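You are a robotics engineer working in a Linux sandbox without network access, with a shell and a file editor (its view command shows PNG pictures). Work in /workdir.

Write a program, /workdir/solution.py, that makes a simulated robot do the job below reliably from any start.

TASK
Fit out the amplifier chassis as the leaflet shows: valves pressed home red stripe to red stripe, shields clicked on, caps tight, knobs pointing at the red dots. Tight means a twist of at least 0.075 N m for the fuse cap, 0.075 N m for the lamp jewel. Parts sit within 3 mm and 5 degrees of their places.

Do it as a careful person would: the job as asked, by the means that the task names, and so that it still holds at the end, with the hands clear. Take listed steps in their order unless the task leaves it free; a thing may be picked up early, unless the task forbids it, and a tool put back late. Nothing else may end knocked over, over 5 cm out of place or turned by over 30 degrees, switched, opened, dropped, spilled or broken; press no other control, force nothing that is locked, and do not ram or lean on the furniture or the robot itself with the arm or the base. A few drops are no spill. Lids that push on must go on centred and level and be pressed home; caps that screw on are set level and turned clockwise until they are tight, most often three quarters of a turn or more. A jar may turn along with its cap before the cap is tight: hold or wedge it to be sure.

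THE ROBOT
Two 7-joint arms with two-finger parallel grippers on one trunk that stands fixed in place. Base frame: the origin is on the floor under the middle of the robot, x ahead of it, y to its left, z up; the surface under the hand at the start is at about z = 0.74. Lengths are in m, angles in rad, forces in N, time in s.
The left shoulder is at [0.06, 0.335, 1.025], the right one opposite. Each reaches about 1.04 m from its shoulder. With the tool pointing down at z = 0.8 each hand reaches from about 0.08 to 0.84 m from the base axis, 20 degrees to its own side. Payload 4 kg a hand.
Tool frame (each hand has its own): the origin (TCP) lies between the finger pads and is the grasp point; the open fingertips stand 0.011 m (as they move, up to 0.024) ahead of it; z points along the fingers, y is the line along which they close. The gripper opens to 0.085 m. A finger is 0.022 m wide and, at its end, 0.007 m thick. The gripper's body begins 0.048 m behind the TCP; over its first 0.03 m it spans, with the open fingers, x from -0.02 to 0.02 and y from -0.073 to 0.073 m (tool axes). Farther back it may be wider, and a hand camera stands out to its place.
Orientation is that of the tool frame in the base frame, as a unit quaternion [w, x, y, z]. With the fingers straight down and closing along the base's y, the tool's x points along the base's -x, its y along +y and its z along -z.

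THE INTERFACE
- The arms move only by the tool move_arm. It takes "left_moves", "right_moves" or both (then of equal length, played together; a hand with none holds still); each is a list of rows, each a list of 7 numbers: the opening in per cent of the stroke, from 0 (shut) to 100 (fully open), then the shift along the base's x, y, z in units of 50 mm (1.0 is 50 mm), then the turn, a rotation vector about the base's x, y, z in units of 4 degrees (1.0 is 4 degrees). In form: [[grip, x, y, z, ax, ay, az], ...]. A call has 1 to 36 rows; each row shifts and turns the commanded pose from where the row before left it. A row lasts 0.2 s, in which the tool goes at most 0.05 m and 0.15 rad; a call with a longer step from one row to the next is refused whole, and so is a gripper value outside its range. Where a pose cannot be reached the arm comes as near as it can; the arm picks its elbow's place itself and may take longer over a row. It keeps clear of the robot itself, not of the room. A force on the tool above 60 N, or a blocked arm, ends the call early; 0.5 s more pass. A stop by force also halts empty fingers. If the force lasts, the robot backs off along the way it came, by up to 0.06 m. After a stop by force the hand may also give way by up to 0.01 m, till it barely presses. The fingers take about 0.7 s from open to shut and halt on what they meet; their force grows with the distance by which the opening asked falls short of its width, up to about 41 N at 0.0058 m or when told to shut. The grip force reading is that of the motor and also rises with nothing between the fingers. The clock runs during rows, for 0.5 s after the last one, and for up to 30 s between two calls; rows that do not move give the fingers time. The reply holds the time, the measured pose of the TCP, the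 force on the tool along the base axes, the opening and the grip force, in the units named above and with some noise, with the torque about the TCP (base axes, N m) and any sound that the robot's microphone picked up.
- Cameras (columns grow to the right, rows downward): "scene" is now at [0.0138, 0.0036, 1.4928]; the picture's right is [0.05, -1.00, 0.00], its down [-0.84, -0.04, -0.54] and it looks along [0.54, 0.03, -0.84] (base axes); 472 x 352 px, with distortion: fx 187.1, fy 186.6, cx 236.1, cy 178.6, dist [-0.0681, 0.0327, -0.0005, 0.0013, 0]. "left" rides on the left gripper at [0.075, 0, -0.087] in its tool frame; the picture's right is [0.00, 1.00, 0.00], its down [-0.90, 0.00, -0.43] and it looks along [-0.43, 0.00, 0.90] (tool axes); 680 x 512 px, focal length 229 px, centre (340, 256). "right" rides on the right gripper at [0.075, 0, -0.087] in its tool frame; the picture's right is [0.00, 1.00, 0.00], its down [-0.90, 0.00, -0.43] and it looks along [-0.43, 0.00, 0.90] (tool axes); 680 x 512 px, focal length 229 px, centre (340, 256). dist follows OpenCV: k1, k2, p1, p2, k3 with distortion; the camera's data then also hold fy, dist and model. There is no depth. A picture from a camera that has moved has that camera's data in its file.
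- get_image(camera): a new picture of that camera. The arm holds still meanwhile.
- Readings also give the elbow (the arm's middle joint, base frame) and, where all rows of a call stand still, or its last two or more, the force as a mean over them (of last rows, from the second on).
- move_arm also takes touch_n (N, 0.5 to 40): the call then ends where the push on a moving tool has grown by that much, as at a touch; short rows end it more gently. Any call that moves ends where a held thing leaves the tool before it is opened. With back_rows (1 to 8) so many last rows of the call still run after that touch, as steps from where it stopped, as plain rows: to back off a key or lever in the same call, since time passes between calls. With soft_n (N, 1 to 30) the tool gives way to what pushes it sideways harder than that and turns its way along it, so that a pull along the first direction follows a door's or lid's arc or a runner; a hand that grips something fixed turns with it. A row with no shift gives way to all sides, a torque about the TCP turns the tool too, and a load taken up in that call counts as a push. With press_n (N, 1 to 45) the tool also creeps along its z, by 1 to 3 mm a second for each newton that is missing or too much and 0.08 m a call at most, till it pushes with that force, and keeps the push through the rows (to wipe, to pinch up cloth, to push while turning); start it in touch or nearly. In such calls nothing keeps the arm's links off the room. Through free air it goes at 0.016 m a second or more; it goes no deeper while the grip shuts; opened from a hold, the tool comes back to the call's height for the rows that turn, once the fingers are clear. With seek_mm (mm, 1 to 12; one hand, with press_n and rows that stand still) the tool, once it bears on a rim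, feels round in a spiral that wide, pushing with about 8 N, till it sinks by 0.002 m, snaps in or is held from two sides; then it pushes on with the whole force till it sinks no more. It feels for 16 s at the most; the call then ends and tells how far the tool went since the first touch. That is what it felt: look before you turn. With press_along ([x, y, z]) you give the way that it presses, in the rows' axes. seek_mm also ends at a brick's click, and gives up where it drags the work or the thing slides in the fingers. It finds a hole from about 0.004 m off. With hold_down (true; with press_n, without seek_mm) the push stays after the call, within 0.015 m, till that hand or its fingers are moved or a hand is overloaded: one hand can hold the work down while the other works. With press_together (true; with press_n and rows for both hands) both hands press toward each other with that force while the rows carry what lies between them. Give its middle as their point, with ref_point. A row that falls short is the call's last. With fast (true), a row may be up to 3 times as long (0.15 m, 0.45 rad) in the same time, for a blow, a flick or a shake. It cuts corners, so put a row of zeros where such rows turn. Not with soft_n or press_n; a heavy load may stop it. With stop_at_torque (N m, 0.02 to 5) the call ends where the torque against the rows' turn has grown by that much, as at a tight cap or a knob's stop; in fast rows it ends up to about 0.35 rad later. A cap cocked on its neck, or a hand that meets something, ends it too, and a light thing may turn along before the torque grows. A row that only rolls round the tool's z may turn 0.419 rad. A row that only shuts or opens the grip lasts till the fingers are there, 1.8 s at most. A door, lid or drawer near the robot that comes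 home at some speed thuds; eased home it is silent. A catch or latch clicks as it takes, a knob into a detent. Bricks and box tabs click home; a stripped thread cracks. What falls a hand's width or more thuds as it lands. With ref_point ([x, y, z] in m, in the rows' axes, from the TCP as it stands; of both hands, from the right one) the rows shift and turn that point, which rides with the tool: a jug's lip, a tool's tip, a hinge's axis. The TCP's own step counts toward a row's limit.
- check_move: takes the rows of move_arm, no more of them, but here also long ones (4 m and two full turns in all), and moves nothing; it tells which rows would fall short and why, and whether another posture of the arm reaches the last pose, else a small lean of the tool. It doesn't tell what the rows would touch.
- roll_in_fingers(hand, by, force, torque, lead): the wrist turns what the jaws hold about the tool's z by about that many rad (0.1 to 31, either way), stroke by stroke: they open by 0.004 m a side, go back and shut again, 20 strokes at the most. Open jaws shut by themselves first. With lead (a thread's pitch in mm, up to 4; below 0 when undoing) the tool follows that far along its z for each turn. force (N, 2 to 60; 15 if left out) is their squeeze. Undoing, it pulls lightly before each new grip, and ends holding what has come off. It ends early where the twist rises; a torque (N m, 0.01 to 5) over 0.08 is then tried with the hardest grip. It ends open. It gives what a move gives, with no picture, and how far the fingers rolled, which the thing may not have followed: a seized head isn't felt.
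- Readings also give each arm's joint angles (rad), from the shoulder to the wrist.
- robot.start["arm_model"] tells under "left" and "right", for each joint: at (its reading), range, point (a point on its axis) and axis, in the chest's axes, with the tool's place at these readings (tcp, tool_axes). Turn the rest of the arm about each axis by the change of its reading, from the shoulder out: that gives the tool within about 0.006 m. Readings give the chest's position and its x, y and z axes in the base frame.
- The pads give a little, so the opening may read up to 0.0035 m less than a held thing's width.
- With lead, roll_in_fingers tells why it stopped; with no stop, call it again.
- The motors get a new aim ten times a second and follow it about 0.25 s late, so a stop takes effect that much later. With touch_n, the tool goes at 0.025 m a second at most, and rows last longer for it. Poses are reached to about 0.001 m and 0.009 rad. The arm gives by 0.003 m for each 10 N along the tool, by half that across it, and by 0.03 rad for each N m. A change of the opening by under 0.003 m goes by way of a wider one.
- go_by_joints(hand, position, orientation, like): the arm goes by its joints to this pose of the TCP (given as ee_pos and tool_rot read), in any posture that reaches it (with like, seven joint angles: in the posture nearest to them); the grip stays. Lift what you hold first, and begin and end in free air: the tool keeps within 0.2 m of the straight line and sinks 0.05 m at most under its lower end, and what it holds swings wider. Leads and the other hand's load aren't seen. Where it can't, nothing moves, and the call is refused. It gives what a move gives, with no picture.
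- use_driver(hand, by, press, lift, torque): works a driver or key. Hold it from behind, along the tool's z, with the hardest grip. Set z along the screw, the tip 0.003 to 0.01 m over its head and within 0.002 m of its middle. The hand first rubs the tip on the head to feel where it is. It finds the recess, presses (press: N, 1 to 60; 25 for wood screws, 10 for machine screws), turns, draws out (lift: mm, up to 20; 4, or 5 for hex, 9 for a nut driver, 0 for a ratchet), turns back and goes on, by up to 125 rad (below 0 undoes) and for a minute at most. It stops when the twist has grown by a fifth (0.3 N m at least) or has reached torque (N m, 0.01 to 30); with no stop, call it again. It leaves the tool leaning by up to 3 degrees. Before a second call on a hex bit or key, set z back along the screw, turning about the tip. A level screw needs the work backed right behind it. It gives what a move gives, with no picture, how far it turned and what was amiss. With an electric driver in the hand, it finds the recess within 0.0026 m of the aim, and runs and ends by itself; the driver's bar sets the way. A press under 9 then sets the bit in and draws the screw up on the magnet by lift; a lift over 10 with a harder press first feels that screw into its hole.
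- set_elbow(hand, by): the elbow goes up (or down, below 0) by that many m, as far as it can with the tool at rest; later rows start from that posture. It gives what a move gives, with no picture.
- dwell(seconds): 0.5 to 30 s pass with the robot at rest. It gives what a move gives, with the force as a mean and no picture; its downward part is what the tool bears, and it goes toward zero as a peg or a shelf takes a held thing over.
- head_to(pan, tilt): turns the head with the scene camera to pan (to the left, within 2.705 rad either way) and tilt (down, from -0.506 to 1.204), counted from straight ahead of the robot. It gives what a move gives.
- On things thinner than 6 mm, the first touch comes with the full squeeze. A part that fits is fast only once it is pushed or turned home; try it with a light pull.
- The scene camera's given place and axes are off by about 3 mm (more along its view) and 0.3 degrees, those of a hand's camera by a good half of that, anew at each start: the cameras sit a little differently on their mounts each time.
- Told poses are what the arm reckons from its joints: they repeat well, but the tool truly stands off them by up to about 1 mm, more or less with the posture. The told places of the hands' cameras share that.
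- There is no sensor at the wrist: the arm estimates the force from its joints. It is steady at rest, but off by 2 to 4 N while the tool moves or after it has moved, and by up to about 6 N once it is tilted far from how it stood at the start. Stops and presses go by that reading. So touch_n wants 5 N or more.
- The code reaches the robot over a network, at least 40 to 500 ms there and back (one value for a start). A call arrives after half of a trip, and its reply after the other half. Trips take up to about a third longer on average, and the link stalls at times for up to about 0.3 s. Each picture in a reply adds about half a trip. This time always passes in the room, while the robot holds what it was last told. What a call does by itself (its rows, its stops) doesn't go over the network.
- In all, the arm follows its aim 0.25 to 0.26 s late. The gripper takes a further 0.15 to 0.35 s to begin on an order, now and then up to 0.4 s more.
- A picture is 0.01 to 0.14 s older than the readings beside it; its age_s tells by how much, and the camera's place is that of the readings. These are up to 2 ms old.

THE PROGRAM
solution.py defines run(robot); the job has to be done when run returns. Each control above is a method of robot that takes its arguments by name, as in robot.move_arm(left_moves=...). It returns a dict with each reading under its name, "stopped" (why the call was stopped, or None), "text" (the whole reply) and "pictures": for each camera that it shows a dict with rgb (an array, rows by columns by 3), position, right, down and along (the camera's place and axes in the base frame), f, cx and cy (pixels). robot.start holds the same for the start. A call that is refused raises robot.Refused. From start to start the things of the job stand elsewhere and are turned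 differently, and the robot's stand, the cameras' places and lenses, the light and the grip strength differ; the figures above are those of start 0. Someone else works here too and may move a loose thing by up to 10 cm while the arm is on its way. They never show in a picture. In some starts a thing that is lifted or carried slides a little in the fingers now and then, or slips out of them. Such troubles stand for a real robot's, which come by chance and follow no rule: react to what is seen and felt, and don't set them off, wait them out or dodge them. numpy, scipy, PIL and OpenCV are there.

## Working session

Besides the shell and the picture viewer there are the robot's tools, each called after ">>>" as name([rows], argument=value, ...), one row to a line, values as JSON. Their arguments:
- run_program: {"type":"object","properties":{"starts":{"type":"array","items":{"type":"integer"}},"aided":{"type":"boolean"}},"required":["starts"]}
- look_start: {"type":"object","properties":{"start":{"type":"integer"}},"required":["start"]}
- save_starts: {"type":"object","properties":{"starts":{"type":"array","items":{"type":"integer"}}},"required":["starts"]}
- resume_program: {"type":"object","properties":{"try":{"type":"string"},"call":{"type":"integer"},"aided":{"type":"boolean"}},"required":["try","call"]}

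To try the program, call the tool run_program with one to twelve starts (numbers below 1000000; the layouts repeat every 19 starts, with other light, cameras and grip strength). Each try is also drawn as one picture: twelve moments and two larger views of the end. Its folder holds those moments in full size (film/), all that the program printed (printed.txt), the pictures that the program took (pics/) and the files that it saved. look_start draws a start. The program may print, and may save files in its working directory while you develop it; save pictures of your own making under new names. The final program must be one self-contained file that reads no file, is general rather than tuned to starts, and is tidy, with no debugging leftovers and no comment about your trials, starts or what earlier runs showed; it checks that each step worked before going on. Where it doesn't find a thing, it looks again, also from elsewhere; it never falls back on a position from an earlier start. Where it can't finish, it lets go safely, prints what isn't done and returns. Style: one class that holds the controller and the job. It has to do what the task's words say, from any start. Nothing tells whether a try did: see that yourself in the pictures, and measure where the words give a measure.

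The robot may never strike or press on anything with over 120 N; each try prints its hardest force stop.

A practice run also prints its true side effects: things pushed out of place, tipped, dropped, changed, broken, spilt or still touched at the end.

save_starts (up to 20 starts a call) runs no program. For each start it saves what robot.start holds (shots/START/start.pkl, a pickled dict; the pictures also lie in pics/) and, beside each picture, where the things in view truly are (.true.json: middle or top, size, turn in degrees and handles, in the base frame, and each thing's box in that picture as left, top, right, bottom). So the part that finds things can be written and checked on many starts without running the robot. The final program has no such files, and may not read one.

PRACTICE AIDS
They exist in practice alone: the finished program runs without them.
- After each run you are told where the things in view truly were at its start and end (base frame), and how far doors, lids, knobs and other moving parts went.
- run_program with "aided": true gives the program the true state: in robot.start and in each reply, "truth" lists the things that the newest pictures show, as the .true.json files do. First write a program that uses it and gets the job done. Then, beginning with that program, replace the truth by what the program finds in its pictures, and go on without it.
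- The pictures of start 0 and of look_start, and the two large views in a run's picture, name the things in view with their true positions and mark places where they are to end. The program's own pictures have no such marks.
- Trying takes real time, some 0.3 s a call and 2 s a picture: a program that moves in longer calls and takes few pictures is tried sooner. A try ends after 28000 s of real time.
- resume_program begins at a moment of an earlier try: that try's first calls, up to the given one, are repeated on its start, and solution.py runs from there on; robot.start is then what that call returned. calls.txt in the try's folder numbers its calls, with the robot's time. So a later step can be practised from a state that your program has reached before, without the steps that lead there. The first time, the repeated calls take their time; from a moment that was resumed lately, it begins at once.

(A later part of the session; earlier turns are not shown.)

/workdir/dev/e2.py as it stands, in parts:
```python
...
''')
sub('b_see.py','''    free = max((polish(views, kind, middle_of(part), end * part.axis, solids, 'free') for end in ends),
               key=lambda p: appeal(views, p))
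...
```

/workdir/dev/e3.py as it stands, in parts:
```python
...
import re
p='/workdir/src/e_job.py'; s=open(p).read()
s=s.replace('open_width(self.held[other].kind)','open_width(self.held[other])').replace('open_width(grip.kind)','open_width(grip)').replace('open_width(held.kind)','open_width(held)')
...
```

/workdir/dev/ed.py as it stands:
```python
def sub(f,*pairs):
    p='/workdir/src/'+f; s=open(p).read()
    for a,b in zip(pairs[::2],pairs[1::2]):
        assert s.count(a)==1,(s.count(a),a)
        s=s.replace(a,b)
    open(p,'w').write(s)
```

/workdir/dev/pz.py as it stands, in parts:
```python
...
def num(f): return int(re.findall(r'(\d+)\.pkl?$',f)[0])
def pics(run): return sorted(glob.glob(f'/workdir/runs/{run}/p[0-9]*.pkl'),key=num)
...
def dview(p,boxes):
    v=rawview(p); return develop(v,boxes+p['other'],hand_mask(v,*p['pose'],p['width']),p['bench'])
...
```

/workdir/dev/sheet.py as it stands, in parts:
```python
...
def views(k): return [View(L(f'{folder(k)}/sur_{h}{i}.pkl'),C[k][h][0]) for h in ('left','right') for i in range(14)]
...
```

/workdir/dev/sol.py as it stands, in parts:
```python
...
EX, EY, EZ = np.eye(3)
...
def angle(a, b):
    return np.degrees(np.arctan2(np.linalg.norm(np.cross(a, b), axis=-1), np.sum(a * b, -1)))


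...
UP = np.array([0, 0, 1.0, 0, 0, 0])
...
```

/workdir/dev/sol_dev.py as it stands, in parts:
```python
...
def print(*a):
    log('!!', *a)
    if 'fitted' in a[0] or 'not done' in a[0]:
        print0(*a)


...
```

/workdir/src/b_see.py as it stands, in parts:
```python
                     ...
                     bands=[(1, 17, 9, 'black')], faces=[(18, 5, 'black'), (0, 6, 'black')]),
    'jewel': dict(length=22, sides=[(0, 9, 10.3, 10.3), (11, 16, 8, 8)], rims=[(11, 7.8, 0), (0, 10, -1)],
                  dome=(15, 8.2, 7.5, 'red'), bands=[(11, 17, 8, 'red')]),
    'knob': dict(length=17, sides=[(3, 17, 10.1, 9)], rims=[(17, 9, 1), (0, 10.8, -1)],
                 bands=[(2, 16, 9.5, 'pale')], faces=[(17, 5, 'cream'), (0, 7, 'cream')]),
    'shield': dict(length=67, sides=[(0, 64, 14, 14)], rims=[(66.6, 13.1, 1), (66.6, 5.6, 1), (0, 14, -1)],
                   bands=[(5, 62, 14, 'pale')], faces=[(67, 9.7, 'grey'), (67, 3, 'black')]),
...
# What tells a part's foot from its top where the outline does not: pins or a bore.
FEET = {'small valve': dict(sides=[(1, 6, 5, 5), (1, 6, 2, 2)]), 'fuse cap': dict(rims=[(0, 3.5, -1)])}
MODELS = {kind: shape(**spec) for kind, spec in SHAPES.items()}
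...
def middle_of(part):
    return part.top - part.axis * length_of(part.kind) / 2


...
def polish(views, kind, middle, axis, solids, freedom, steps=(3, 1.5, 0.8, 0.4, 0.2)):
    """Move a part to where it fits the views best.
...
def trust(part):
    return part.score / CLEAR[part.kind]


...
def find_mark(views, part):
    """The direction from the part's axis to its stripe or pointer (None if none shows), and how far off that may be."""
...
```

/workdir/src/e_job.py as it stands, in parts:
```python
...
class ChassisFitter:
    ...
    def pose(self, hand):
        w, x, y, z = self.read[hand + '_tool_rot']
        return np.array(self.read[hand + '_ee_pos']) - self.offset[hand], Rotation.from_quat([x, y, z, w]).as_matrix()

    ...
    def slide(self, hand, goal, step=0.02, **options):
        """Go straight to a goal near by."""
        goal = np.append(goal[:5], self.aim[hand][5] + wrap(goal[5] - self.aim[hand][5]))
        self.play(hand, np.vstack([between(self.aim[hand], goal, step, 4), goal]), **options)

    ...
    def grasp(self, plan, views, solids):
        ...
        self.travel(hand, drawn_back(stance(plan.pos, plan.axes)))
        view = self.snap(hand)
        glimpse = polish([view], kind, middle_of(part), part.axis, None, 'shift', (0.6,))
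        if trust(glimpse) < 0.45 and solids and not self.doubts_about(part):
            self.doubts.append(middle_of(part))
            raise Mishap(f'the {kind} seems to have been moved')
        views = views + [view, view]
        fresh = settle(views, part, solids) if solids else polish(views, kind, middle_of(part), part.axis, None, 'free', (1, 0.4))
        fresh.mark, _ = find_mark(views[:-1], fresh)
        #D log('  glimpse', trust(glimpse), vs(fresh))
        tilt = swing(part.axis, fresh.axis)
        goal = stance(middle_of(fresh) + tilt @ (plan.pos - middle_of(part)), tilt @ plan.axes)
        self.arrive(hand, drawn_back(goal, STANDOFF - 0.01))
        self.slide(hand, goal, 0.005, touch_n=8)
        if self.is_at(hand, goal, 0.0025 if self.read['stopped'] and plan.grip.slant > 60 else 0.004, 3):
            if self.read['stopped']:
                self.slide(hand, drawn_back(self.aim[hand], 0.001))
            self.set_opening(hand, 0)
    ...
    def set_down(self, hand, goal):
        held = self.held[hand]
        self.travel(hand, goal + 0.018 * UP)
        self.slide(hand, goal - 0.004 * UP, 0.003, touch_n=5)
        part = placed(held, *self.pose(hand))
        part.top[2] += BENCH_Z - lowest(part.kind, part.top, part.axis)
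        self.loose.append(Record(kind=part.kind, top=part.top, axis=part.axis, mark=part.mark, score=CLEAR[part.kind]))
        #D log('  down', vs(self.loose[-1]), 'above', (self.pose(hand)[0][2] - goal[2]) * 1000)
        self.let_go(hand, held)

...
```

```bash
cd /workdir/dev; export OMP_NUM_THREADS=1 OPENBLAS_NUM_THREADS=1; python3 - <<'E'
from ed import sub
sub('b_see.py', """    'jewel': dict(length=22, sides=[(0, 9, 10.3, 10.3), (11, 16, 8, 8)], rims=[(11, 7.8, 0), (0, 10, -1)],
                  dome=(15, 8.2, 7.5, 'red'), bands=[(11, 17, 8, 'red')]),
    'knob': dict(length=17, sides=[(3, 17, 10.1, 9)], rims=[(17, 9, 1), (0, 10.8, -1)],
                 bands=[(2, 16, 9.5, 'pale')], faces=[(17, 5, 'cream'), (0, 7, 'cream')]),
""", """    'jewel': dict(length=22, sides=[(0, 12, 10.3, 10.3), (13, 17, 8, 8)], rims=[(12.5, 8.5, 0), (0, 10, -1)], bore=5.7,
                  dome=(15, 8.2, 7.5, 'red'), bands=[(13, 18, 8, 'red')]),
    'knob': dict(length=17, sides=[(3, 17, 10.1, 9.2)], rims=[(17, 9, 1), (0, 10.8, -1)], bore=3.1,
                 bands=[(2, 16, 9.5, 'pale')], faces=[(17, 5, 'cream')]),
""", "'fuse cap': dict(rims=[(0, 3.5, -1)])}", "'fuse cap': dict(bore=3.5)}")
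sub('e_job.py', """        fresh.mark, _ = find_mark(views[:-1], fresh)
""", """        if angle(fresh.axis, part.axis) > 25:
            fresh = Record(**vars(part))
        fresh.mark, _ = find_mark(views[:-1], fresh)
""",
"""        self.slide(hand, goal - 0.004 * UP, 0.003, touch_n=5)
        part = placed""", """        self.slide(hand, goal - 0.004 * UP, 0.003, touch_n=5)
        if self.pose(hand)[0][2] > goal[2] + 0.005:
            self.slide(hand, goal - 0.004 * UP, 0.003, touch_n=6)
        part = placed""")
E
cd ..; sh dev/build.sh; cd dev; cat > q73.py <<'E'
from q66 import *
import re,os
from multiprocessing import Pool
def one(run):
    out=[]; F=pics(run)
    for f in sorted(glob.glob(f'/workdir/runs/{run}/check_*.pk'),key=num):
        d=L(f); site=d['site']; kind=site.kind
        if kind not in('jewel','knob') or kind=='knob' and len(out)>1: continue
        V=[dview(L(x),d['boxes']) for x in [x for x in F if num(x)<=num(f)][-3:]]; middle=middle_of(site)
        part=polish(V,kind,middle,EZ,None,'slide',(.8,.4,.2))
        other=max((polish(V,kind,middle+dz*EZ,EZ,None,'free') for dz in (.002,.007,.014)),key=trust)
        out.append((kind,trust(site.part),trust(part),trust(other)-trust(part),np.linalg.norm(middle_of(part)-middle)*1000,(middle_of(other)-middle)[2]*1000,np.linalg.norm(middle_of(site.part)-middle)*1000))
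    return out
runs=[os.path.basename(r) for r in sorted(glob.glob('/workdir/runs/0[23][0389]_*'))]
R=sum(Pool(2).map(one,runs,1),[])
for kind in('jewel','knob'):
    a=np.array([r[1:] for r in R if r[0]==kind]); print(kind,len(a))
    for n,c in zip(('old trust','new trust','gain','off','other dz','old off'),a.T): print('  ',n,np.round(np.percentile(c,[0,10,50,90,100]),2))
E
time timeout 500 python3 q73.py; time timeout 300 python3 q71.py
```

```text
jewel 45
   old trust [0.67 0.74 0.81 0.91 0.98]
   new trust [0.68 0.74 0.8  0.91 0.96]
   gain [0.01 0.03 0.07 0.12 0.18]
   off [0.28 0.45 0.63 0.89 1.13]
   other dz [0.05 0.46 1.36 2.3  3.59]
   old off [0.2  0.2  0.45 0.87 3.18]
knob 41
   old trust [0.7  0.7  0.82 0.9  0.93]
   new trust [0.7  0.71 0.83 0.9  0.93]
   gain [-0.01  0.    0.02  0.05  0.08]
   off [0.   0.2  0.4  0.8  1.02]
   other dz [-0.38 -0.04  0.4   0.81  1.38]
   old off [0.   0.2  0.45 0.8  1.02]
knob 173 not upright [] margin [0.28 0.42 0.42 0.44 0.44 0.44] dtrust [-0.01  0.    0.02]
fuse cap 44 not upright [] margin [0.16 0.18 0.18 0.19 0.2  0.2 ] dtrust [-0.01  0.    0.01]
jewel 47 not upright [] margin [0.5  0.61 0.65 0.65 0.66 0.66] dtrust [-0.03 -0.    0.03]
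real	0m19.656s
user	0m28.374s
sys	0m2.282s

real	1m14.240s
user	2m11.656s
sys	0m4.077s
```

```bash
cd /workdir; ls; ls src; wc -l src/*.py; cat dev/q73.py
```

```text
dev
pics
runs
shots
solution.py
src
src_030
src_033
start0
v
a_head.py
b_see.py
c_room.py
d_plan.py
e_job.py
   117 src/a_head.py
   586 src/b_see.py
   168 src/c_room.py
   403 src/d_plan.py
   970 src/e_job.py
  2244 total
from q66 import *
import re,os
from multiprocessing import Pool
def one(run):
    out=[]; F=pics(run)
    for f in sorted(glob.glob(f'/workdir/runs/{run}/check_*.pk'),key=num):
        d=L(f); site=d['site']; kind=site.kind
        if kind not in('jewel','knob') or kind=='knob' and len(out)>1: continue
        V=[dview(L(x),d['boxes']) for x in [x for x in F if num(x)<=num(f)][-3:]]; middle=middle_of(site)
        part=polish(V,kind,middle,EZ,None,'slide',(.8,.4,.2))
        other=max((polish(V,kind,middle+dz*EZ,EZ,None,'free') for dz in (.002,.007,.014)),key=trust)
        out.append((kind,trust(site.part),trust(part),trust(other)-trust(part),np.linalg.norm(middle_of(part)-middle)*1000,(middle_of(other)-middle)[2]*1000,np.linalg.norm(middle_of(site.part)-middle)*1000))
    return out
runs=[os.path.basename(r) for r in sorted(glob.glob('/workdir/runs/0[23][0389]_*'))]
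R=sum(Pool(2).map(one,runs,1),[])
for kind in('jewel','knob'):
    a=np.array([r[1:] for r in R if r[0]==kind]); print(kind,len(a))
    for n,c in zip(('old trust','new trust','gain','off','other dz','old off'),a.T): print('  ',n,np.round(np.percentile(c,[0,10,50,90,100]),2))
```

```bash
cd /workdir; diff -r src src_033; grep -n "def \|^class " src/e_job.py
```

```text
diff -r src/b_see.py src_033/b_see.py
111c111
< def shape(length, sides=(), rims=(), bore=None, dome=None, bands=(), faces=()):
---
> def shape(length, sides=(), rims=(), dome=None, bands=(), faces=()):
133,136d132
<     for phi in np.arange(12) * np.pi / 6 if bore else ():
<         points.append((0, bore * np.cos(phi), bore * np.sin(phi), 0))
<         tangents.append((0, -np.sin(phi), np.cos(phi), 0))
<         weights.append(np.array([0, 0, 0, 1, 0, 0]) * bore)
189,192c185,188
<     'jewel': dict(length=22, sides=[(0, 12, 10.3, 10.3), (13, 17, 8, 8)], rims=[(12.5, 8.5, 0), (0, 10, -1)], bore=5.7,
<                   dome=(15, 8.2, 7.5, 'red'), bands=[(13, 18, 8, 'red')]),
<     'knob': dict(length=17, sides=[(3, 17, 10.1, 9.2)], rims=[(17, 9, 1), (0, 10.8, -1)], bore=3.1,
<                  bands=[(2, 16, 9.5, 'pale')], faces=[(17, 5, 'cream')]),
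---
>     'jewel': dict(length=22, sides=[(0, 9, 10.3, 10.3), (11, 16, 8, 8)], rims=[(11, 7.8, 0), (0, 10, -1)],
>                   dome=(15, 8.2, 7.5, 'red'), bands=[(11, 17, 8, 'red')]),
>     'knob': dict(length=17, sides=[(3, 17, 10.1, 9)], rims=[(17, 9, 1), (0, 10.8, -1)],
>                  bands=[(2, 16, 9.5, 'pale')], faces=[(17, 5, 'cream'), (0, 7, 'cream')]),
235,238c231,232
< # What tells a part's foot from its top where the outline does not: pins or a bore.
< FEET = {'small valve': dict(sides=[(1, 6, 5, 5), (1, 6, 2, 2)]), 'fuse cap': dict(bore=3.5)}
< MODELS = {kind: shape(**spec) for kind, spec in SHAPES.items()}
< MODELS |= {kind + ' foot': shape(SHAPES[kind]['length'], **spec) for kind, spec in FEET.items()}
---
> MODELS = {name: shape(**spec) for name, spec in SHAPES.items()}
> MODELS['pins'] = shape(58, sides=[(1, 6, 5, 5), (1, 6, 2, 2)])
269c263
<     weight /= weight.sum(-1, keepdims=True) + 1e-6
---
>     weight /= weight.sum(-1, keepdims=True)
288,295d281
< def is_long(kind):
<     return length_of(kind) > 0.05
< 
< 
< def is_squat(kind):
<     return length_of(kind) < 0.025
< 
< 
358,361c344,346
<     """The score by which poses of one part are compared; where its foot is in sight, that counts too."""
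<     if part.kind not in FEET or part.axis[2] > 0.75:
<         return part.score
<     return part.score + 0.4 * rate(views, part.kind + ' foot', part.top[None], part.axis[None])[0][0] - 0.1
---
>     """The score by which poses of one part are compared; it is the pins that tell a small valve's ends apart."""
>     tipped = part.kind == 'small valve' and part.axis[2] < 0.75
>     return part.score + (0.4 * rate(views, 'pins', part.top[None], part.axis[None])[0][0] - 0.1 if tipped else 0)
365,368c350
<     """Fit the part as leaning freely, and as standing or lying on what is under it, which is likelier.
< 
<     A squat part looks much alike from all sides, so it is tried in every way that it can rest.
<     """
---
>     """Fit the part as leaning freely, and as standing or lying on what is under it, which is likelier."""
374c356
<     middle, rests, squat = middle_of(free), [], is_squat(kind)
---
>     middle, rests = middle_of(free), []
381c363
<     if free.axis[2] < -0.75 or squat:
---
>     if free.axis[2] < -0.75:
383,385c365,367
<     if abs(free.axis[2]) < 0.6 or squat:
<         rests += [([*middle[:2], z + radius_of(kind)], turn(EZ, bearing(free.axis) + degrees) @ EX, 'swivel', 0.08)
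<                   for z in levels for degrees in range(0, 360, 45 if squat else 180)]
---
>     if abs(free.axis[2]) < 0.6:
>         rests += [([*middle[:2], z + radius_of(kind)], unit(free.axis * [end, end, 0]), 'swivel', 0.08)
>                   for z in levels for end in (1, -1)]
diff -r src/d_plan.py src_033/d_plan.py
330a331,334
> def is_long(kind):
>     return length_of(kind) > 0.05
> 
> 
375,387d378
< 
< 
< def rests_at(spot, grip, way):
<     """Tops and axes with which a held part may be put down at a spot.
< 
<     A squat part is laid across, where a leaning hand can stand it up; stood a little aslant, it rights itself.
<     """
<     kind = grip.kind
<     if way == 'lay':
<         axes = (EY, -EY) if is_squat(kind) else (EX, -EX)
<         return [(spot + EZ * radius_of(kind) + axis * length_of(kind) / 2, axis) for axis in axes]
<     axes = [EZ] + [turn(hinge, 18) @ EZ for hinge in (EX, -EX, EY, -EY) if is_squat(kind) and grip.slant >= 45]
<     return [(spot + EZ * radius_of(kind) * np.hypot(*axis[:2]) + axis * length_of(kind), axis) for axis in axes]
diff -r src/e_job.py src_033/e_job.py
47c47
<         self.missing, self.doubts, self.misses, self.shunned, self.detours = [], [], [], [], []
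---
>         self.missing, self.doubts, self.misses, self.shunned = [], [], [], []
491c491,492
<                 rests = [rest for spot in spots for rest in rests_at(spot, grip, way)]
---
>                 rests = [(s + EZ * length_of(kind), EZ) for s in spots] if way == 'stand' else [
>                     (s + EZ * radius_of(kind) + axis * length_of(kind) / 2, axis) for s in spots for axis in (EX, -EX)]
599,600d599
<         if angle(fresh.axis, part.axis) > 25:
<             fresh = Record(**vars(part))
639c638
<         plan = self.plan_grip(SIDE, [part], tried=self.detours)
---
>         plan = self.plan_grip(SIDE, [part])
678,679c677
<         plans = self.plan_sequels(hand, held, marks, self.scenery(), self.free_spots(None),
<                                   tried=held.failed + self.detours)
---
>         plans = self.plan_sequels(hand, held, marks, self.scenery(), self.free_spots(None), tried=held.failed)
684d681
<         self.detours = self.detours + ['lay'] if plan.way == 'lay' else []
697,698d693
<         if self.pose(hand)[0][2] > goal[2] + 0.005:
<             self.slide(hand, goal - 0.004 * UP, 0.003, touch_n=6)
28:def count_at(places, part):
32:class ChassisFitter:
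35:    def __init__(self, robot):
52:    def pose(self, hand):
56:    def width(self, hand):
59:    def error(self, hand, goal):
64:    def is_at(self, hand, goal, distance, degrees):
67:    def rows(self, hand, stances):
73:    def take_in(self, hand, reply, free):
82:    def play(self, hand, stances, **options):
97:    def check_loads(self, suspect):
111:    def slide(self, hand, goal, step=0.02, **options):
116:    def arrive(self, hand, goal):
127:    def set_opening(self, hand, width):
132:    def press(self, hand, force, **options):
139:    def scenery(self, but=None):
144:    def other_hand(self, hand):
149:    def things(self, hand):
153:    def haze(self):
162:    def travel(self, hand, goal):
184:    def is_wound(self, hand, most):
189:    def park(self, hand):
204:    def straighten(self, hand):
210:    def make_room(self, hand):
217:    def picture(self, camera):
220:    def snap(self, hand):
228:    def tour(self, hand, stances, take, enough=None):
243:    def look_at(self, hand, part, count, leans=LEANS):
255:    def look_over(self, hand, low, high, count):
257:        def grid(step):
271:    def on_chassis(self, points):
275:    def is_astray(self, part):
279:    def remember(self, views, low, high, count):
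309:    def notice_fallen_in(self, views):
320:    def barred(self):
326:    def may_be_loose(self, part):
330:    def furnish(self):
333:    def find_chassis(self):
347:    def calibrate_hand(self, hand):
367:    def lay_out(self, origin, axes):
377:    def survey(self, hand):
400:    def search(self, place):
406:    def doubts_about(self, part):
409:    def inspect(self, hand, part):
430:    def open_sites(self, kind):
433:    def pose_costs(self, hand, width, pos, axes, things, cost=0, bound=np.inf, most=None):
451:    def clutter_at(self, points):
456:    def free_spots(self, but):
464:    def plan_insertions(self, hand, grip, marks, things, bound):
477:    def plan_sequels(self, hand, grip, marks, things, spots, bound=np.inf, tried=(), blind=False):
502:    def plan_grip(self, hands, parts, in_the_way=(), bound=np.inf, blind=False, tried=(), holds=grips):
529:    def plan_push(self, part):
558:    def push_out(self, hand, first, last):
571:    def clear_round(self, part):
585:    def grasp(self, plan, views, solids):
622:    def let_go(self, hand, grip):
627:    def pick_up(self, kind):
652:    def wants_push(self, part, plan):
660:    def note_miss(self, part):
664:    def take(self, plan, views):
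669:    def bring_on(self, hand):
693:    def set_down(self, hand, goal):
705:    def offers(self, giver, tilts):
717:    def plan_meeting(self, giver):
729:    def gauge_load(self, hand, leans):
743:    def pass_on(self, giver):
755:    def study_load(self, hand, view):
765:    def seat_stance(self, hand, site, axes):
773:    def insert(self, hand, site, axes):
792:    def drive_home(self, hand, site, seat):
794:        def height():
810:    def press_home(self, hand, site, force):
818:    def roll(self, hand, site, by, **options):
825:    def screw_down(self, hand, site):
833:    def finish(self, hand, site):
842:    def check(self, site, views):
864:    def correct(self, site):
893:    def holder(self):
896:    def fit_all(self, kind):
922:    def do_job(self):
932:    def put_down(self, hand):
940:    def lower_and_release(self, hand):
944:    def stand_clear(self):
957:    def run(self):
969:def run(robot):
```

```bash
cd /workdir; sed -n 1,430p src/e_job.py
```

```text
# ---------------------------------------------------------------- the job

# The leaflet's steps: kind, places, height of the seated top and length of the way in (mm), pressing force (N).
STEPS = [('bulb', [LAMP_HOLDER], 27, 11, 10),
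         ('fuse', [FUSE_HOLDER], 31.5, 18.5, 6),
         ('jewel', [LAMP_HOLDER], 32.5, 16.5, 5),
         ('fuse cap', [FUSE_HOLDER], 35.5, 14, 5),
         ('small valve', NOVAL, 62.5, 7.5, 16),
         ('shield', NOVAL, 67, 62.5, 12),
         ('power valve', OCTAL[:2], 82.5, 14.5, 25),
         ('rectifier', OCTAL[2:], 96.5, 14.5, 25),
         ('knob', SHAFTS, 19, 13.5, 10)]
SILENT = ('fuse', *SCREWED)
VALVES = ('small valve', 'power valve', 'rectifier')
TIGHT = 0.1
LEAST_TURN = 4.5
PARK = np.array([0.36, 0.63, 0.97, 0, 0, 80])
PARK_JOINTS = [-0.8, 0.35, 0, 1.7, 0, 1.1, 1.9]
LEANS = [(0, 0), (25, 0), (-25, 0), (0, 25), (0, -25)]
PUSH_LEANS = np.vstack([0.7 * np.array(LEANS), 1.2 * np.array(LEANS[1:])])
ASIDE = ['insert', 'pass'] * 9
CELL = 0.003
Mishap = RuntimeError


def count_at(places, part):
    return sum(np.linalg.norm(middle_of(part) - place) < 0.008 for place in places)


class ChassisFitter:
    """Controls both arms and does the job. A Mishap ends the current action; the job goes on from what is then known."""

    def __init__(self, robot):
        self.robot, self.read, self.snapped = robot, robot.start, False
        self.troubles = (Mishap, ValueError, robot.Refused)
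        self.mount = {hand: np.zeros(6) for hand in SIDE}
        self.offset = {hand: np.zeros(3) for hand in SIDE}
        self.bench_colour = {hand: np.array([4.9, 0.19, 0.4]) for hand in SIDE}
        self.aim = {hand: stance(*self.pose(hand)) for hand in SIDE}
        self.opening = dict.fromkeys(SIDE, FULL_WIDTH)
        self.held, self.baulked = dict.fromkeys(SIDE), dict.fromkeys(SIDE, False)
        self.origin, self.axes, self.leaflet, self.rack = None, None, [320, -320], None
        self.boxes, self.loose, self.sites = [], [], []
        self.floor, self.clutter, self.surveys = None, None, 0
        self.missing, self.doubts, self.misses, self.shunned, self.detours = [], [], [], [], []
        self.chance = np.random.default_rng(0)

    # ------------------------------------------------------------ moving

    def pose(self, hand):
        w, x, y, z = self.read[hand + '_tool_rot']
        return np.array(self.read[hand + '_ee_pos']) - self.offset[hand], Rotation.from_quat([x, y, z, w]).as_matrix()

    def width(self, hand):
        return self.read[hand + '_gripper_width']

    def error(self, hand, goal):
        """How far (m, degrees) the tool stands from the goal."""
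        (pos, axes), (wanted, wanted_axes) = self.pose(hand), pose_of(goal)
        return np.linalg.norm(pos - wanted), np.degrees(Rotation.from_matrix(axes @ wanted_axes.T).magnitude())

    def is_at(self, hand, goal, distance, degrees):
        return all(np.less(self.error(hand, goal), (distance, degrees)))

    def rows(self, hand, stances):
        pos, axes = poses_of(np.vstack([self.aim[hand], stances]))
        turns = Rotation.from_matrix(axes[1:] @ axes[:-1].transpose(0, 2, 1)).as_rotvec(degrees=True)
        grip = np.full((len(stances), 1), 100 * min(self.opening[hand] / FULL_WIDTH, 1))
        return np.hstack([grip, np.diff(pos, axis=0) / 0.05, turns / 4]).tolist()

    def take_in(self, hand, reply, free):
        """Note a reply. After a free move the arm's aim is where it was sent; else it is where the tool stands."""
        self.read = reply
        for sound in re.findall(r'\b(snap|pop)\b', reply['text']):
            self.snapped = sound == 'snap'
        measured = stance(*self.pose(hand), self.aim[hand][5])
        share = 0.3 if free and not reply['stopped'] and self.is_at(hand, self.aim[hand], 0.003, 2) else 1
        self.aim[hand] = self.aim[hand] + share * (measured - self.aim[hand])

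    def play(self, hand, stances, **options):
        """Move through the stances. Only a touch or a press that was asked for may end that early."""
        for first in range(0, len(stances), 36):
            chunk = stances[first:first + 36]
            reply = self.robot.move_arm(**{hand + '_moves': self.rows(hand, chunk)}, **options)
            self.aim[hand] = chunk[-1]
            self.take_in(hand, reply, 'press_n' not in options)
            slipped = 'left the tool' in (reply['stopped'] or '')
            unforeseen = self.held[hand] if slipped else reply['stopped'] and not options
            self.check_loads(hand if slipped else None)
            if unforeseen:
                raise Mishap(reply['stopped'])
            if reply['stopped']:
                break

    def check_loads(self, suspect):
        """Notice when a held part is gone, draw back from where it fell, and note that place for a search."""
        for hand, held in self.held.items():
            if held and (hand == suspect or self.width(hand) < held.width - 0.004):
                self.held[hand] = None
                self.set_opening(hand, 0)
                if self.width(hand) < 0.5 * held.width:
                    self.missing.append(middle_of(placed(held, *self.pose(hand))))
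                    if not self.held[OTHER[hand]]:
                        self.slide(hand, self.aim[hand] + 0.04 * UP)
                    #D log('  SLIP at', rel(self.missing[-1]))
                    raise Mishap(f'the {held.kind} slipped out')
                self.held[hand], held.width = held, self.width(hand)

    def slide(self, hand, goal, step=0.02, **options):
        """Go straight to a goal near by."""
        goal = np.append(goal[:5], self.aim[hand][5] + wrap(goal[5] - self.aim[hand][5]))
        self.play(hand, np.vstack([between(self.aim[hand], goal, step, 4), goal]), **options)

    def arrive(self, hand, goal):
        """Go straight to a goal near by, and make up for what the arm falls short."""
        self.slide(hand, goal, 0.01)
        if not self.is_at(hand, goal, 0.0006, 0.6):
            self.aim[hand] = stance(*self.pose(hand), self.aim[hand][5])
            self.slide(hand, goal)
        if not self.is_at(hand, goal, 0.0025, 2):
            self.shunned.append((hand, goal))
            #D log('  short', hand, rel(goal[:3]), goal[3:], np.array(self.error(hand, goal)) * [1000, 1])
            raise Mishap('the arm fell short')

    def set_opening(self, hand, width):
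        if width != self.opening[hand] or width == 0:
            self.opening[hand] = width
            self.play(hand, np.tile(self.aim[hand], (2, 1)))

    def press(self, hand, force, **options):
        """Press down. A stretched arm gives outward under a heavy load, so a hard push leans toward the shoulder."""
        inward = (SHOULDER[hand] - self.aim[hand][:3]) * [1, 1, 0]
        lean = 0.5 * max(np.linalg.norm(inward) - 0.47, 0) * (force > 20)
        along = unit(lean * unit(inward) - EZ).tolist()
        self.play(hand, np.tile(self.aim[hand], (6, 1)), press_n=force, press_along=along, **options)

    def scenery(self, but=None):
        parts = [p for p in self.loose if not self.is_astray(p) or trust(p) > 0.7 and self.open_sites(p.kind)]
        parts += [site.part for site in self.sites if site.part]
        return self.boxes + [p for p in parts if not (but and overlap(p, but))]

    def other_hand(self, hand):
        other = OTHER[hand]
        width = open_width(self.held[other]) if self.held[other] else self.width(other)
        return [placed(b, *self.pose(other)) for b in hand_boxes(width)]

    def things(self, hand):
        load = self.held[OTHER[hand]]
        return self.scenery() + self.other_hand(hand) + ([placed(load, *self.pose(OTHER[hand]))] if load else [])

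    def haze(self):
        """The room that things may take up which have not been seen yet, or have been moved since."""
        boxes = [layer(35 if self.surveys else 108)]
        for part in self.loose:
            height = (bounds(part)[1][2] - radius_of(part.kind) * abs(part.axis[2]) - BENCH_Z) / MM
            if trust(part) > 0.75 and height > 35:
                boxes.append(box('haze', (-115, -115, 0), (115, 115, height), np.append(part.top[:2], BENCH_Z)))
        return boxes

    def travel(self, hand, goal):
        """Go to a goal round all that is known."""
        held, start = self.held[hand], self.aim[hand]
        spheres = np.vstack([hand_balls(round(self.width(hand), 3))] + ([load_balls(held)] if held else []))
        for end in windings(hand, start, goal):
            way = plan_route(hand, spheres, start, end, self.things(hand), self.haze(), self.origin[0] - 0.14)
            if way is None:
                continue
            legs = [np.vstack([between(a, b, 0.028 if held else 0.045, 7), b])
                    for a, b in zip(way, way[1:]) if abs(a - b).max() > 1e-6]
            stances = np.vstack(legs or [end])
            coarse = stances[::-(len(stances) // 37 + 1)][::-1]
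            if 'every row is in reach' in self.robot.check_move(**{hand + '_moves': self.rows(hand, coarse)})['text']:
                self.play(hand, stances)
                if self.is_at(hand, end, 0.004, 3):
                    return
                break
        self.shunned.append((hand, goal))
        self.baulked[hand] = True
        #D log('  noway', hand, rel(start[:3]), start[3:], '->', rel(goal[:3]), goal[3:], 'route' if way is not None else 'no route', np.array(self.error(hand, goal)) * [1000, 1]); keep('noway', goal=goal, hand=hand, **state())
        raise Mishap('no way there')

    def is_wound(self, hand, most):
        """Whether the shoulder's joints have wandered from their usual posture."""
        _, pitch, roll = self.read[hand + '_joint angles'][:3]
        return pitch < -0.2 or abs(roll) > most

    def park(self, hand):
        """Take the hand out of the way, and bring its arm back to the usual posture."""
        goal = PARK * [1, SIDE[hand], 1, 1, 1, SIDE[hand]]
        if not self.is_at(hand, goal, 0.02, 10):
            try:
                self.travel(hand, goal)
            except Mishap:
                self.travel(hand, np.array([min(self.aim[hand][0], self.origin[0]), self.aim[hand][1], PARK[2], *self.aim[hand][3:]]))
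        if self.is_wound(hand, 0.7) or not self.is_at(hand, goal, 0.02, 10):
            x, y, z, w = Rotation.from_matrix(pose_of(goal)[1]).as_quat()
            #D log('  unwind', hand, self.read[hand + '_joint angles'])
            self.take_in(hand, self.robot.go_by_joints(hand=hand, position=list(goal[:3]), orientation=[w, x, y, z],
                                                       like=PARK_JOINTS), False)
            #D log('  unwound', hand, self.read[hand + '_joint angles'])

    def straighten(self, hand):
        """Park an arm whose shoulder has wandered far, or less far if the arm has just found no way."""
        wound, self.baulked[hand] = self.is_wound(hand, 0.7 if self.baulked[hand] else 1.45), False
        if wound:
            self.park(hand)

    def make_room(self, hand):
        """Park the other hand, unless it holds a part out to this one."""
        if not self.held[OTHER[hand]]:
            self.park(OTHER[hand])

    # ------------------------------------------------------------ looking

    def picture(self, camera):
        return self.robot.get_image(camera=camera)['pictures'][camera]

    def snap(self, hand):
        view = make_view(self.picture(hand), self.mount[hand])
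        view.pos = view.pos - self.offset[hand]
        hidden = hand_mask(view, *self.pose(hand), self.width(hand))
        develop(view, self.boxes + self.other_hand(hand), hidden, self.bench_colour[hand])
        self.bench_colour[hand] = view.bench_colour
        return view

    def tour(self, hand, stances, take, enough=None):
        """Take a picture at each of the stances that can be reached, till there are enough."""
        pictures = []
        for goal in stances:
            if len(pictures) == enough:
                break
            try:
                self.straighten(hand)
                self.travel(hand, goal)
            except Mishap:
                continue
            self.set_opening(hand, FULL_WIDTH)
            pictures.append(take(hand))
        return pictures

    def look_at(self, hand, part, count, leans=LEANS):
        self.make_room(hand)
        targets = part.top - np.outer([0.1, 0.3, 0.7], part.axis) * length_of(part.kind)
        anchor = targets[1] + self.chance.uniform(-0.008, 0.008, 3)
        valve = part if part.kind in VALVES and part.mark is not None else None
        stances = plan_views(hand, targets, [anchor], leans, (0.13, 0.16, 0.2), 0, self.aim[hand],
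                             self.things(hand) + [layer(10)], count + 3, valve)
        views = self.tour(hand, stances, self.snap, count)
        if len(views) < 2:
            raise Mishap(f'no view of the {part.kind}')
        return views

    def look_over(self, hand, low, high, count):
        """Pictures of a rectangle of the bench, taken from above all that may stand on it."""
        def grid(step):
            xs, ys = (np.arange(a + self.chance.uniform(0, step / 2), b, step) for a, b in zip(low, high))
            return np.array([(x, y, BENCH_Z + 0.015) for x in xs for y in ys])

        self.make_room(hand)
        targets = grid(0.04)
        for b in self.boxes:
            if b.name in ('chassis', 'rack'):
                targets[box_gap(b, targets) < 0, 2] += 2 * b.half[2]
        targets = targets[np.all([box_gap(b, targets) > 0.002 for b in self.boxes], 0)]
        stances = plan_views(hand, targets, grid(0.08), LEANS, (0.22, 0.26), BENCH_Z + 0.145, self.aim[hand],
                             self.things(hand), count)
        return self.tour(hand, short_tour(hand, self.aim[hand], stances), self.snap)

    def on_chassis(self, points):
        """Points in the chassis' own frame."""
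        return (points - self.origin) @ self.axes

    def is_astray(self, part):
        """Whether a loose part lies on the chassis."""
        return all(abs(self.on_chassis(middle_of(part))[:2]) < (0.087, 0.155))

    def remember(self, views, low, high, count):
        """Bring what is known of a rectangle of the bench up to date."""
        self.clutter[bench_seen(views, self.floor)] = 0
        self.notice_fallen_in(views)
        kinds = [kind for kind in SHAPES if kind == 'thumb nut' or self.open_sites(kind)]
        ceiling = BENCH_Z + 0.105 + 0.045 * bool(self.surveys)
        found = find_parts(views, kinds, self.boxes, self.barred(), [*low, BENCH_Z + 0.003], [*high, ceiling], count)
        unseen = []
        for part in self.loose:
            middle = middle_of(part)
            near = best_views(views, middle, 7) if ((low < middle[:2]) & (middle[:2] < high)).all() else []
            if len(near) < 2:
                unseen.append(part)
                continue
            again = settle(near, part, self.boxes)
            if trust(again) < 0.5:
                if trust(part) > 0.8 and self.open_sites(part.kind):
                    self.missing.append(middle)
                continue
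            if np.linalg.norm(middle_of(again) - middle) < 0.003 and angle(again.axis, part.axis) < 10:
                again.score = max(again.score, (again.score + part.score) / 2)
            if trust(again) > 0.75:
                found.append(again)
            else:
                unseen.append(part)
        found = strongest([p for p in found if trust(p) > 0.55 and self.may_be_loose(p)])
        for part in found:
            part.mark, _ = find_mark(best_views(views, part.top, 8), part)
        self.loose = strongest(found + [p for p in unseen if not any(trust(q) > 0.75 and overlap(p, q) for q in found)])

    def notice_fallen_in(self, views):
        """Note a part of the present step that stands in its place without having been fitted."""
        for site in self.open_sites(next((site.kind for site in self.sites if not site.done), None)):
            near = best_views(views, site.top, 7)
            if not site.part and len(near) > 2:
                part = max((polish(near, site.kind, middle_of(site) + dz * EZ, EZ, None, 'shift', (0.8, 0.4))
                            for dz in (0, 0.002, 0.007, 0.014)), key=trust)
                if trust(part) > 0.58:
                    #D log('  fallen in', vs(part))
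                    site.part, site.fast = part, False

    def barred(self):
        """Where no loose part is to be sought: in a fitted one, or in the pictures of parts on the leaflet."""
        rear = [box('rear', (x, right, -100), (400, left, 400), self.origin, self.axes)
                for x, left, right in ((60, 150, -150), (135, *self.leaflet))]
        return rear + [site.part for site in self.sites if site.part]

    def may_be_loose(self, part):
        return not any(overlap(part, thing) if hasattr(thing, 'kind') else box_gap(thing, middle_of(part)) < 0
                       for thing in self.barred())

    def furnish(self):
        self.boxes = furniture(self.origin, self.axes, self.leaflet, self.rack)

    def find_chassis(self):
        picture = self.robot.start['pictures']['scene']
        for pan, tilt in ((0, 0.9), (0.3, 1.05), (-0.3, 0.8), (None, None)):
            score, self.origin, yaw = spot_chassis(make_view(picture))
            if score > 0.75:
                self.axes = turn(EZ, yaw)
                return self.furnish()
            if pan is not None:
                for hand in SIDE:
                    self.slide(hand, np.append([0.33, SIDE[hand] * 0.46], self.aim[hand][2:]), 0.04)
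                self.robot.head_to(pan=pan, tilt=tilt)
                picture = self.picture('scene')
        raise Mishap('the chassis was not found')

    def calibrate_hand(self, hand):
        """Find the camera's mount, and where this arm takes the chassis to be. The first hand fixes the frame."""
        self.make_room(hand)
        side, yaw = SIDE[hand], bearing(self.axes[:, 0])
        for x, z in ((-0.02, 0.09), (-0.04, 0.1), (-0.01, 0.12)):
            stances = [np.array([*(self.origin + self.axes @ [x, side * y, z]), side * lean, 0, side * spin])
                       for y, lean, spin in ((0, 0, 0), (-0.07, 0, 0), (0, 25, 0), (0, -25, 0), (0, 0, 180), (0.07, 0, 90))]
            pictures = self.tour(hand, stances, self.picture)
            result = calibrate(pictures, self.origin, yaw) if pictures else None
            if result:
                break
        else:
            raise Mishap('the sockets were not found')
        self.mount[hand], origin, yaw = result
        if not self.sites:
            self.lay_out(np.append(origin[:2], BENCH_Z + CHASSIS_HEIGHT), turn(EZ, yaw))
        self.offset[hand] = origin - self.origin
        #D log('calibrated', hand, len(pictures), self.mount[hand] * 1000, origin * 1000, yaw)
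        self.aim[hand] = stance(*self.pose(hand))

    def lay_out(self, origin, axes):
        self.origin, self.axes = origin, axes
        self.furnish()
        self.sites = [Record(kind=kind, top=origin + axes @ np.array([x, y, top]) * MM, axis=EZ, way=way * MM, force=force,
                             mark=axes @ EX * (1 if kind == 'knob' else -1) if kind in MARK else None,
                             part=None, done=False, seated=False, fast=False, turned=0, tries=0)
                      for kind, places, top, way, force in STEPS for x, y, _ in places]
        self.floor = plane_grid(np.append(origin[:2], BENCH_Z + 0.004), np.eye(3), 110, 180, CELL)
        self.clutter = np.ones(self.floor.shape[:2], np.float32)

    def survey(self, hand):
        """Look over this hand's half of the bench for the leaflet's edge, the rack and the parts."""
        self.make_room(hand)
        side = SIDE[hand]
        stances = [np.array([*(self.origin + self.axes @ [x, side * y, 0.125]), 0, lean, side * yaw])
                   for x, y, lean, yaw in ((0, 0.31, -20, 50), (0.02, 0.39, 0, 90), (0.02, 0.245, 0, 270))]
        views = self.tour(hand, stances, self.snap)
        for view in views:
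            set_depth(view, furniture(self.origin, self.axes, (100, -100), None))
        self.leaflet[side < 0] = find_leaflet_edge(views, self.origin, self.axes, side)
        self.furnish()
        reach, count = (0.4, 11) if self.surveys < 2 else (0.48, 15)
        low = self.origin[:2] + [-0.22, min(-side * 0.01, side * reach)]
        high = low + [0.51, reach + 0.01]
        views += self.look_over(hand, low, high, count)
        self.rack = find_rack(views, self.origin) or self.rack
        self.furnish()
        for view in views:
            set_depth(view, self.boxes)
        #D log('survey', hand, len(views), self.leaflet, self.rack and rel(self.rack.centre))
        self.remember(views, low, high, 8 + 4 * self.surveys)
        #D log('  ', *[f'{p.kind}{rel(middle_of(p))}{angle(p.axis, EZ):.0f}/{trust(p):.2f}' for p in self.loose if side * rel(p.top)[1] > -10]); keep('survey', **state())

    def search(self, place):
        """Look round the place where a part was last known to be."""
        low, high = np.maximum(place[:2] - 0.14, self.origin[:2] - [0.22, 1]), place[:2] + 0.14
        self.remember(self.look_over(nearer_hand(place), low, high, 6), low, high, 4)
        #D log('search', rel(place), *[vs(p) for p in self.loose if np.linalg.norm(p.top - place) < 0.25 and trust(p) > 0.65 and p.kind == next(s.kind for s in self.sites if not s.done)]); keep('search', **state())

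    def doubts_about(self, part):
        return count_at(self.doubts, part)

    def inspect(self, hand, part):
        """The part as seen from near by, and those views."""
        views, middle = self.look_at(hand, part, 4), middle_of(part)
        self.remember(views, middle[:2] - 0.06, middle[:2] + 0.06, 2)
        same = [p for p in self.loose if p.kind == part.kind and overlap(p, part)]
        if not same:
            raise Mishap(f'the {part.kind} is not there')
        fresh = settle(views, same[0], self.boxes)
        if is_long(part.kind) and 0.01 < abs(fresh.axis[2]) < 0.9999:
            fresh = max(fresh, refit(views, fresh, self.boxes, across(fresh.axis), 12), key=lambda fit: appeal(views, fit))
        enough = (0.78 if length_of(part.kind) < 0.04 else 0.68) - 0.04 * min(self.surveys, 2.5)
        if trust(fresh) < enough - 0.1 or (trust(fresh) + trust(part)) / 2 < enough:
            self.doubts.append(middle_of(same[0]))
            #D log('unclear', hand, vs(fresh))
            raise Mishap(f'the {part.kind} is not plain to see')
        vars(same[0]).update(vars(fresh), mark=find_mark(views, fresh)[0])
        #D log('seen', hand, vs(same[0]), 'sg', find_mark(views, fresh)[1], 'was', trust(part))
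        return same[0], views

    # ------------------------------------------------------------ choosing

    def open_sites(self, kind):
```

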